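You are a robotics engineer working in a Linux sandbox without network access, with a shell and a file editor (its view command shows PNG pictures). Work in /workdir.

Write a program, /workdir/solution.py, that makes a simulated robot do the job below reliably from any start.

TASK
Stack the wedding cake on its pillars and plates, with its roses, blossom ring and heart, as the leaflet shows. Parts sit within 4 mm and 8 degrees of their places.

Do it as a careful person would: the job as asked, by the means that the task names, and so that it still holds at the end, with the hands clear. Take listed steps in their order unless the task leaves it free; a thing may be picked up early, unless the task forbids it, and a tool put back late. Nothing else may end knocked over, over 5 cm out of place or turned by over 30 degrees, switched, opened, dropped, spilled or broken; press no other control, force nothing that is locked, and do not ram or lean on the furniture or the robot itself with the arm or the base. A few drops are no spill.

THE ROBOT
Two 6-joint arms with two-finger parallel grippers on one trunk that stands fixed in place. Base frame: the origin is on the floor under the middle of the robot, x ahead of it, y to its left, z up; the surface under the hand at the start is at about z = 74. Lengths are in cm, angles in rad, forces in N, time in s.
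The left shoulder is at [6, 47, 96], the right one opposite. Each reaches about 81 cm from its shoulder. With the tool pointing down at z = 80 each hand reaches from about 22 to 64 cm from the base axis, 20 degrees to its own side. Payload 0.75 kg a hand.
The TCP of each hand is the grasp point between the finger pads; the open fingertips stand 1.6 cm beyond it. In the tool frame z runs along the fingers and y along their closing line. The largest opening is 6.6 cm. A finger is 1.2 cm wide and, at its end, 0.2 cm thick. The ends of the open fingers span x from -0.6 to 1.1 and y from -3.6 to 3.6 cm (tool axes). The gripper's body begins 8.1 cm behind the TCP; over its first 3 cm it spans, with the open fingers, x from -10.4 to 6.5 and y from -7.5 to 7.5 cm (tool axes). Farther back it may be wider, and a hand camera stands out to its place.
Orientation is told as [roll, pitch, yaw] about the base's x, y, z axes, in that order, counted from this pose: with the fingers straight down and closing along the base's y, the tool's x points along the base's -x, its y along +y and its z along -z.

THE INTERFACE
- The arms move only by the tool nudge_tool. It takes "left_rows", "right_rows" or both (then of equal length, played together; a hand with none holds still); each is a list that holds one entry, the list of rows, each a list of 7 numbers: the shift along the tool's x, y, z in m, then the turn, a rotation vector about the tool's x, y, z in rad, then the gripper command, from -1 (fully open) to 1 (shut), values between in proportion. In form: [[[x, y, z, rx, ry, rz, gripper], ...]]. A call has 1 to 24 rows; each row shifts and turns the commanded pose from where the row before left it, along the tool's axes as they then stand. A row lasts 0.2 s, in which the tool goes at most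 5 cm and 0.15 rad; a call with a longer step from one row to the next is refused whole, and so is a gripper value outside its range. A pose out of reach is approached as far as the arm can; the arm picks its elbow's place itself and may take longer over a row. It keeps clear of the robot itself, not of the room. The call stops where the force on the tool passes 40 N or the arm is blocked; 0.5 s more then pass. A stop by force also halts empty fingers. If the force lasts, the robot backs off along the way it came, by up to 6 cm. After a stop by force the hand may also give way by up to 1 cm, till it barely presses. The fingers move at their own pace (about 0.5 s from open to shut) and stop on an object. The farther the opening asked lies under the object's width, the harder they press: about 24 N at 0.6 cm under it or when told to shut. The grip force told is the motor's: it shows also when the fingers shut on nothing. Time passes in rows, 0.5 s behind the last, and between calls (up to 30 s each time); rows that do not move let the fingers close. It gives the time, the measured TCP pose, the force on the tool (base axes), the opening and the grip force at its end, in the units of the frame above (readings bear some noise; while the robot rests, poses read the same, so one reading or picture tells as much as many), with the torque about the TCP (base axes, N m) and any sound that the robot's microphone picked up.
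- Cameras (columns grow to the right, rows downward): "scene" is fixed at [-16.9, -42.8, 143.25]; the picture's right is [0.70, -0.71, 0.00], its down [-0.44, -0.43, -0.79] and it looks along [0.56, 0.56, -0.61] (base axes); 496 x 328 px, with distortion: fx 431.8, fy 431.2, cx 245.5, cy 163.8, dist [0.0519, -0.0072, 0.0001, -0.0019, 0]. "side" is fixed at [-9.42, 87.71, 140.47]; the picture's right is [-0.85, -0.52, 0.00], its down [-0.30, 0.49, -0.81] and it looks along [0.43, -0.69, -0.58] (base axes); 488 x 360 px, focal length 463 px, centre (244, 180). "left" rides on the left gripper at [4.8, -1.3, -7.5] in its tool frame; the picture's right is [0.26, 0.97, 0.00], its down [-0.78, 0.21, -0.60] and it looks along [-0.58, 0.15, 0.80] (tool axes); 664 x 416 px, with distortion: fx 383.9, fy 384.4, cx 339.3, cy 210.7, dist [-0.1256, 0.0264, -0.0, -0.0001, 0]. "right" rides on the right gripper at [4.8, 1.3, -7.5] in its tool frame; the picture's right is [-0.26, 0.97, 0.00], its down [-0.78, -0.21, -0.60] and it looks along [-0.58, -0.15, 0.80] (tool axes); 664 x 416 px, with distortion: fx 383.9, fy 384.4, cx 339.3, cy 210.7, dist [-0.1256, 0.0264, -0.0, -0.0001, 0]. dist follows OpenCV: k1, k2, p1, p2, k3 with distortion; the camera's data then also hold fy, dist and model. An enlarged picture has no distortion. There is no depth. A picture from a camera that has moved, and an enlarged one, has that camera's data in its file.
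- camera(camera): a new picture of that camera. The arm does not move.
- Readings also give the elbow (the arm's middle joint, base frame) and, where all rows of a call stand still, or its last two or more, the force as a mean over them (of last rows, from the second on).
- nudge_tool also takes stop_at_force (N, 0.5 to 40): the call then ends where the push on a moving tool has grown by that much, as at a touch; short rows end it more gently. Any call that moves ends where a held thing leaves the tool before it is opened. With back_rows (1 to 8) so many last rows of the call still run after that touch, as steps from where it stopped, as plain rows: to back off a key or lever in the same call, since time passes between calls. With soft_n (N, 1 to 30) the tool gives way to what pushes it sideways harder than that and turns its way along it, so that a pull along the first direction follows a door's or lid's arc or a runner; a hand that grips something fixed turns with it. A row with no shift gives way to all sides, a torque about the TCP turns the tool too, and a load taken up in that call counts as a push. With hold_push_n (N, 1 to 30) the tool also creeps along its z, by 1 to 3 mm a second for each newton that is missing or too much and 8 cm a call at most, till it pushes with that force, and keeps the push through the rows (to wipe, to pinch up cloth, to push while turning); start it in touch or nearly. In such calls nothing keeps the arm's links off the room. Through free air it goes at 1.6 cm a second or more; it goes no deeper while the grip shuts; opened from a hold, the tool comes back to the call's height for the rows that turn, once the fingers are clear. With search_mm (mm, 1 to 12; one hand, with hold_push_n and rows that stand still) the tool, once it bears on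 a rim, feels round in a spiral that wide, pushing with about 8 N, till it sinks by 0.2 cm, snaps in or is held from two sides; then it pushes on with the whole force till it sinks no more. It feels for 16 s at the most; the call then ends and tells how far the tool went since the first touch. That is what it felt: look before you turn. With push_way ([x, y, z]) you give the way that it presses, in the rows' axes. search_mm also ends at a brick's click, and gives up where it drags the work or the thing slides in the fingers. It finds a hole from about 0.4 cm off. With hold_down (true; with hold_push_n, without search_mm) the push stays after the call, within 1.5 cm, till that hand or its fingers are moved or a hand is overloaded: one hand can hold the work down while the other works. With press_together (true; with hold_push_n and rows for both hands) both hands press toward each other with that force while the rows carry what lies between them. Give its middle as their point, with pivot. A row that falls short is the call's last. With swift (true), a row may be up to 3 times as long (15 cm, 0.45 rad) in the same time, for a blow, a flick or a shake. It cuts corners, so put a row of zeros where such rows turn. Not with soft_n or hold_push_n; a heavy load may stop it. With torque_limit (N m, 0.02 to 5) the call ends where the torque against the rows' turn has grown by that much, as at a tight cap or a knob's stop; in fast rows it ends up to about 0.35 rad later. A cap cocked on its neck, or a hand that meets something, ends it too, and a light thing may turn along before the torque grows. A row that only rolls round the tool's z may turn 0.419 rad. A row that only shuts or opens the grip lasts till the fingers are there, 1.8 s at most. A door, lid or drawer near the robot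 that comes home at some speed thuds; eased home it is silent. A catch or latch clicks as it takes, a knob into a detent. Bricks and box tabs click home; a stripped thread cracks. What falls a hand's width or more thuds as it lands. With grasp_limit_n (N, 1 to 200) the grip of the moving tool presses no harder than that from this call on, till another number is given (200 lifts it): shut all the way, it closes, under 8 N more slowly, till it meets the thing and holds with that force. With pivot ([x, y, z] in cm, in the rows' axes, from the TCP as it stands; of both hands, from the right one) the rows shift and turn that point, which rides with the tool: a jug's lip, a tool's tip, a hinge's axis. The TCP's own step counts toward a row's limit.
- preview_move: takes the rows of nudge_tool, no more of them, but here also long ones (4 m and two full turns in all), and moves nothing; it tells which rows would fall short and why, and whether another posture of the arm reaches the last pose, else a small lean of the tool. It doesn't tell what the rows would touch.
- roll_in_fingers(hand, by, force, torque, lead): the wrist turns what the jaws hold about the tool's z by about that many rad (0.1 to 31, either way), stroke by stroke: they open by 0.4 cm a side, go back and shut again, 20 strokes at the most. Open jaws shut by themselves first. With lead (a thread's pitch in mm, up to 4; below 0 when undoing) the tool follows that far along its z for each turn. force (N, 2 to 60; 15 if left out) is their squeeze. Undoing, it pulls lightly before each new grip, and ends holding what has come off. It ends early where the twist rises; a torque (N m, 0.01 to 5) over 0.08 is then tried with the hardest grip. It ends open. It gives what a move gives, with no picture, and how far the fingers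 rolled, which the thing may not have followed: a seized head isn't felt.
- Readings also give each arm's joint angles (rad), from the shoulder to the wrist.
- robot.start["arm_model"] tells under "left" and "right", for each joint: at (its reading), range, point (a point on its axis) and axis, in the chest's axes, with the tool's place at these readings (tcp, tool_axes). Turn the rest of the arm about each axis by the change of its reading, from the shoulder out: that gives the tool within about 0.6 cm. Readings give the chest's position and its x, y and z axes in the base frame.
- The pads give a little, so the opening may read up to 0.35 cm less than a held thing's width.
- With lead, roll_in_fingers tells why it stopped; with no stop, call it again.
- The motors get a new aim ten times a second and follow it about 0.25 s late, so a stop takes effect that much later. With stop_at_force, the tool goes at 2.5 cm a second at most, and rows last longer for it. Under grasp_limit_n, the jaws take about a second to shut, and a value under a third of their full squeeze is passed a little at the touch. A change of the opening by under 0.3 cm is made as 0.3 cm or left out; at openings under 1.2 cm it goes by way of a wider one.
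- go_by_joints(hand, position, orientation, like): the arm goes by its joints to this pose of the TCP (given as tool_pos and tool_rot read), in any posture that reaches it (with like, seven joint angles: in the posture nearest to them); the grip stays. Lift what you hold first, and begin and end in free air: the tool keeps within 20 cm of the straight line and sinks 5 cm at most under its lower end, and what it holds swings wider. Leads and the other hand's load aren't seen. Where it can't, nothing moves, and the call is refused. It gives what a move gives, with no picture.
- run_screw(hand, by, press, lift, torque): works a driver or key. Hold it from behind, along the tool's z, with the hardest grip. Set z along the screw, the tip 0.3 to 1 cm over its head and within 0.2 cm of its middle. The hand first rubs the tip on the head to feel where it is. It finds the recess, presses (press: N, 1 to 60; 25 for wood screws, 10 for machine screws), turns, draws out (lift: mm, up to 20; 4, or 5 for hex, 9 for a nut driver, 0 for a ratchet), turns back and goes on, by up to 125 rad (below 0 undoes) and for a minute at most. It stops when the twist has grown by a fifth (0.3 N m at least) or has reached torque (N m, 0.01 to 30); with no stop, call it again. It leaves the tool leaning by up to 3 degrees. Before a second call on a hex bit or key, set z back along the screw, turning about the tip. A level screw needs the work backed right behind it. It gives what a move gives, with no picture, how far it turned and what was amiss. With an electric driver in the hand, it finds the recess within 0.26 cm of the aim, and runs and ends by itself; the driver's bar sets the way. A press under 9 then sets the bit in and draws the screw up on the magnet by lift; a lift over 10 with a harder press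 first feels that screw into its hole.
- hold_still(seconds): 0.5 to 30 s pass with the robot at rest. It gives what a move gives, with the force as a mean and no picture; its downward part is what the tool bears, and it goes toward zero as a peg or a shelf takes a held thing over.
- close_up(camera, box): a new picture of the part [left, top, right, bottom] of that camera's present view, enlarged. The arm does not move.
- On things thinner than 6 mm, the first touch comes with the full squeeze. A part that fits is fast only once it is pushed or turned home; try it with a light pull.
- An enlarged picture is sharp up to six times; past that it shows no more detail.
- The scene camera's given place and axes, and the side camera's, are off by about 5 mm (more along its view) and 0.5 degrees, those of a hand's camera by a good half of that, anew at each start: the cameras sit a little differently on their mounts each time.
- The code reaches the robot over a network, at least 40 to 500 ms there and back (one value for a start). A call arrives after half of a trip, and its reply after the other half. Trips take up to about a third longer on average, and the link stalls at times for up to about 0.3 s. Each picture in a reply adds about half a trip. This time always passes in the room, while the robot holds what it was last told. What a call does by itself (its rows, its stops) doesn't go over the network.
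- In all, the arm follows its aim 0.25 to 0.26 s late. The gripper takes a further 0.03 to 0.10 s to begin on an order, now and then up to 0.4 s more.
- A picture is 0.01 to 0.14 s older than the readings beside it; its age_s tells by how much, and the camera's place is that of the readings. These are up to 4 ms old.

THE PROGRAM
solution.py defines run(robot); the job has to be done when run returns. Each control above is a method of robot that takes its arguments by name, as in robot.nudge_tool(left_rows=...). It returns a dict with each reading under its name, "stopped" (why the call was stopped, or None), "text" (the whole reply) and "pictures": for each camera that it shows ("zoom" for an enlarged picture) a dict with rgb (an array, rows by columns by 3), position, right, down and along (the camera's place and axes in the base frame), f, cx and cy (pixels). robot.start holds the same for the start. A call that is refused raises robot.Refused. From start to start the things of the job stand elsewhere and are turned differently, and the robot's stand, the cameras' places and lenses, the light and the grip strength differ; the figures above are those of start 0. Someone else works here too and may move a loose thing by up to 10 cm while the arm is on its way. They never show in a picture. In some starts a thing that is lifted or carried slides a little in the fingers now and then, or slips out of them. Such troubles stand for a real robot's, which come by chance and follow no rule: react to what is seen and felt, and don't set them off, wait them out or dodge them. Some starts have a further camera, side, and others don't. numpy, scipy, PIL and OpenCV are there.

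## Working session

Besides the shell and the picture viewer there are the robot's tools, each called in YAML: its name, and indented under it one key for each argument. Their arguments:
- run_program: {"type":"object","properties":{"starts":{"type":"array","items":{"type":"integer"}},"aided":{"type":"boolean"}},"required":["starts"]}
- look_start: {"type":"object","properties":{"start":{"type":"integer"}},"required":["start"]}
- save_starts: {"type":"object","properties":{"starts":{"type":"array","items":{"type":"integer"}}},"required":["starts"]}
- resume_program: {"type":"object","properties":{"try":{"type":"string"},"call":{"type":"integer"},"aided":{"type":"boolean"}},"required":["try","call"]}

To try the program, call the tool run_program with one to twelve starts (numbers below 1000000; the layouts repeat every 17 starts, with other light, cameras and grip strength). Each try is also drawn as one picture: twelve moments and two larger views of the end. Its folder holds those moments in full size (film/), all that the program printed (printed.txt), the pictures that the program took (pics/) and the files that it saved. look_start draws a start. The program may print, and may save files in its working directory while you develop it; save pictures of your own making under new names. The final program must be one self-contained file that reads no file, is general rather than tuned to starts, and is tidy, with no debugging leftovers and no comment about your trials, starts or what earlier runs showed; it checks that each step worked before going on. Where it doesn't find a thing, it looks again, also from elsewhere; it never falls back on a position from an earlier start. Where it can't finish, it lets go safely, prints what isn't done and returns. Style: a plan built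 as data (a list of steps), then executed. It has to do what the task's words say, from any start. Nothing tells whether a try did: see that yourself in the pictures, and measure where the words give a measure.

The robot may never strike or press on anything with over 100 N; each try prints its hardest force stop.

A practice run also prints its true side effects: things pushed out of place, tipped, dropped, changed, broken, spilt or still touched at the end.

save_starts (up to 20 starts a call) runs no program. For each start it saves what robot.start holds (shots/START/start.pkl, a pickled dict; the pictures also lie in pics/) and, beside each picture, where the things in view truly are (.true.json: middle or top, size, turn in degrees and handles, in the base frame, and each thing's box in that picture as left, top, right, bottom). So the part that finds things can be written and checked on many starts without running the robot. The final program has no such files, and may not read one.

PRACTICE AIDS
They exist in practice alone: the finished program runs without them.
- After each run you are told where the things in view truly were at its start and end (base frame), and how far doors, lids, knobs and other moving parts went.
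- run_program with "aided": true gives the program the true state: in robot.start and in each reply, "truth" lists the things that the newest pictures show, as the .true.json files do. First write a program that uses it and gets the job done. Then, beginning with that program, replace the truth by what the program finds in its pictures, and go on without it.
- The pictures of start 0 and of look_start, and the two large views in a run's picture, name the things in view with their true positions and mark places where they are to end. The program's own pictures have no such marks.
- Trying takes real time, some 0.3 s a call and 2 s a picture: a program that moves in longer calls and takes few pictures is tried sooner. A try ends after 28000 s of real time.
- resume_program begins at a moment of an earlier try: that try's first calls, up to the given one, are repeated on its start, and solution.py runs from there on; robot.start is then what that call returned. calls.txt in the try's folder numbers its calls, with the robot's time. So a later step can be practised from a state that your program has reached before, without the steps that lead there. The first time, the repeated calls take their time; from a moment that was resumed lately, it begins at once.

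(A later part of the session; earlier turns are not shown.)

View /workdir/view/a.png

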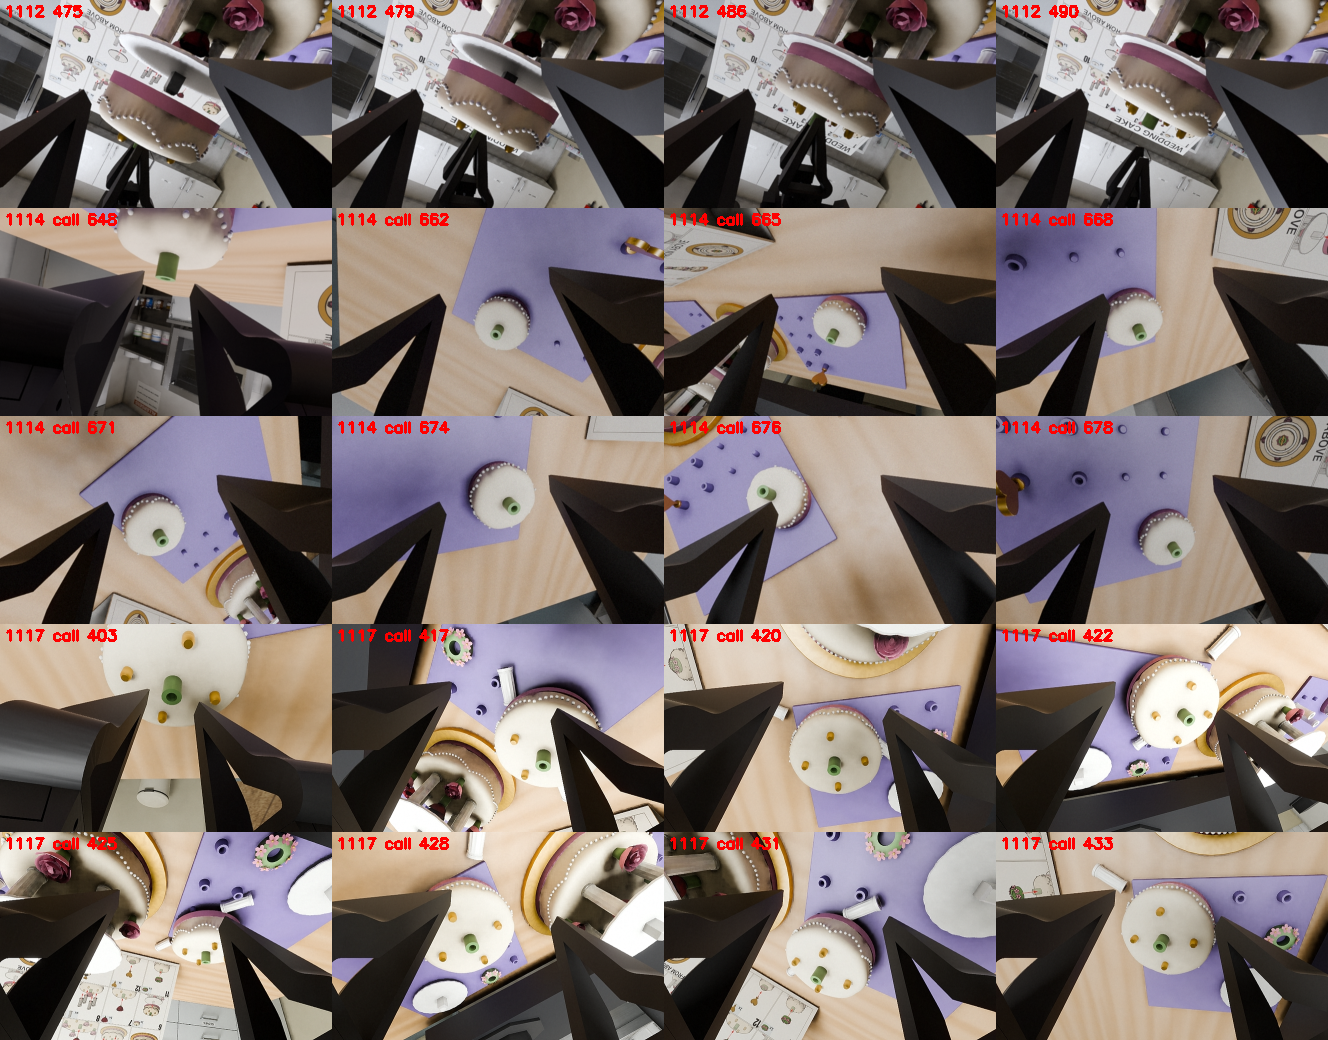

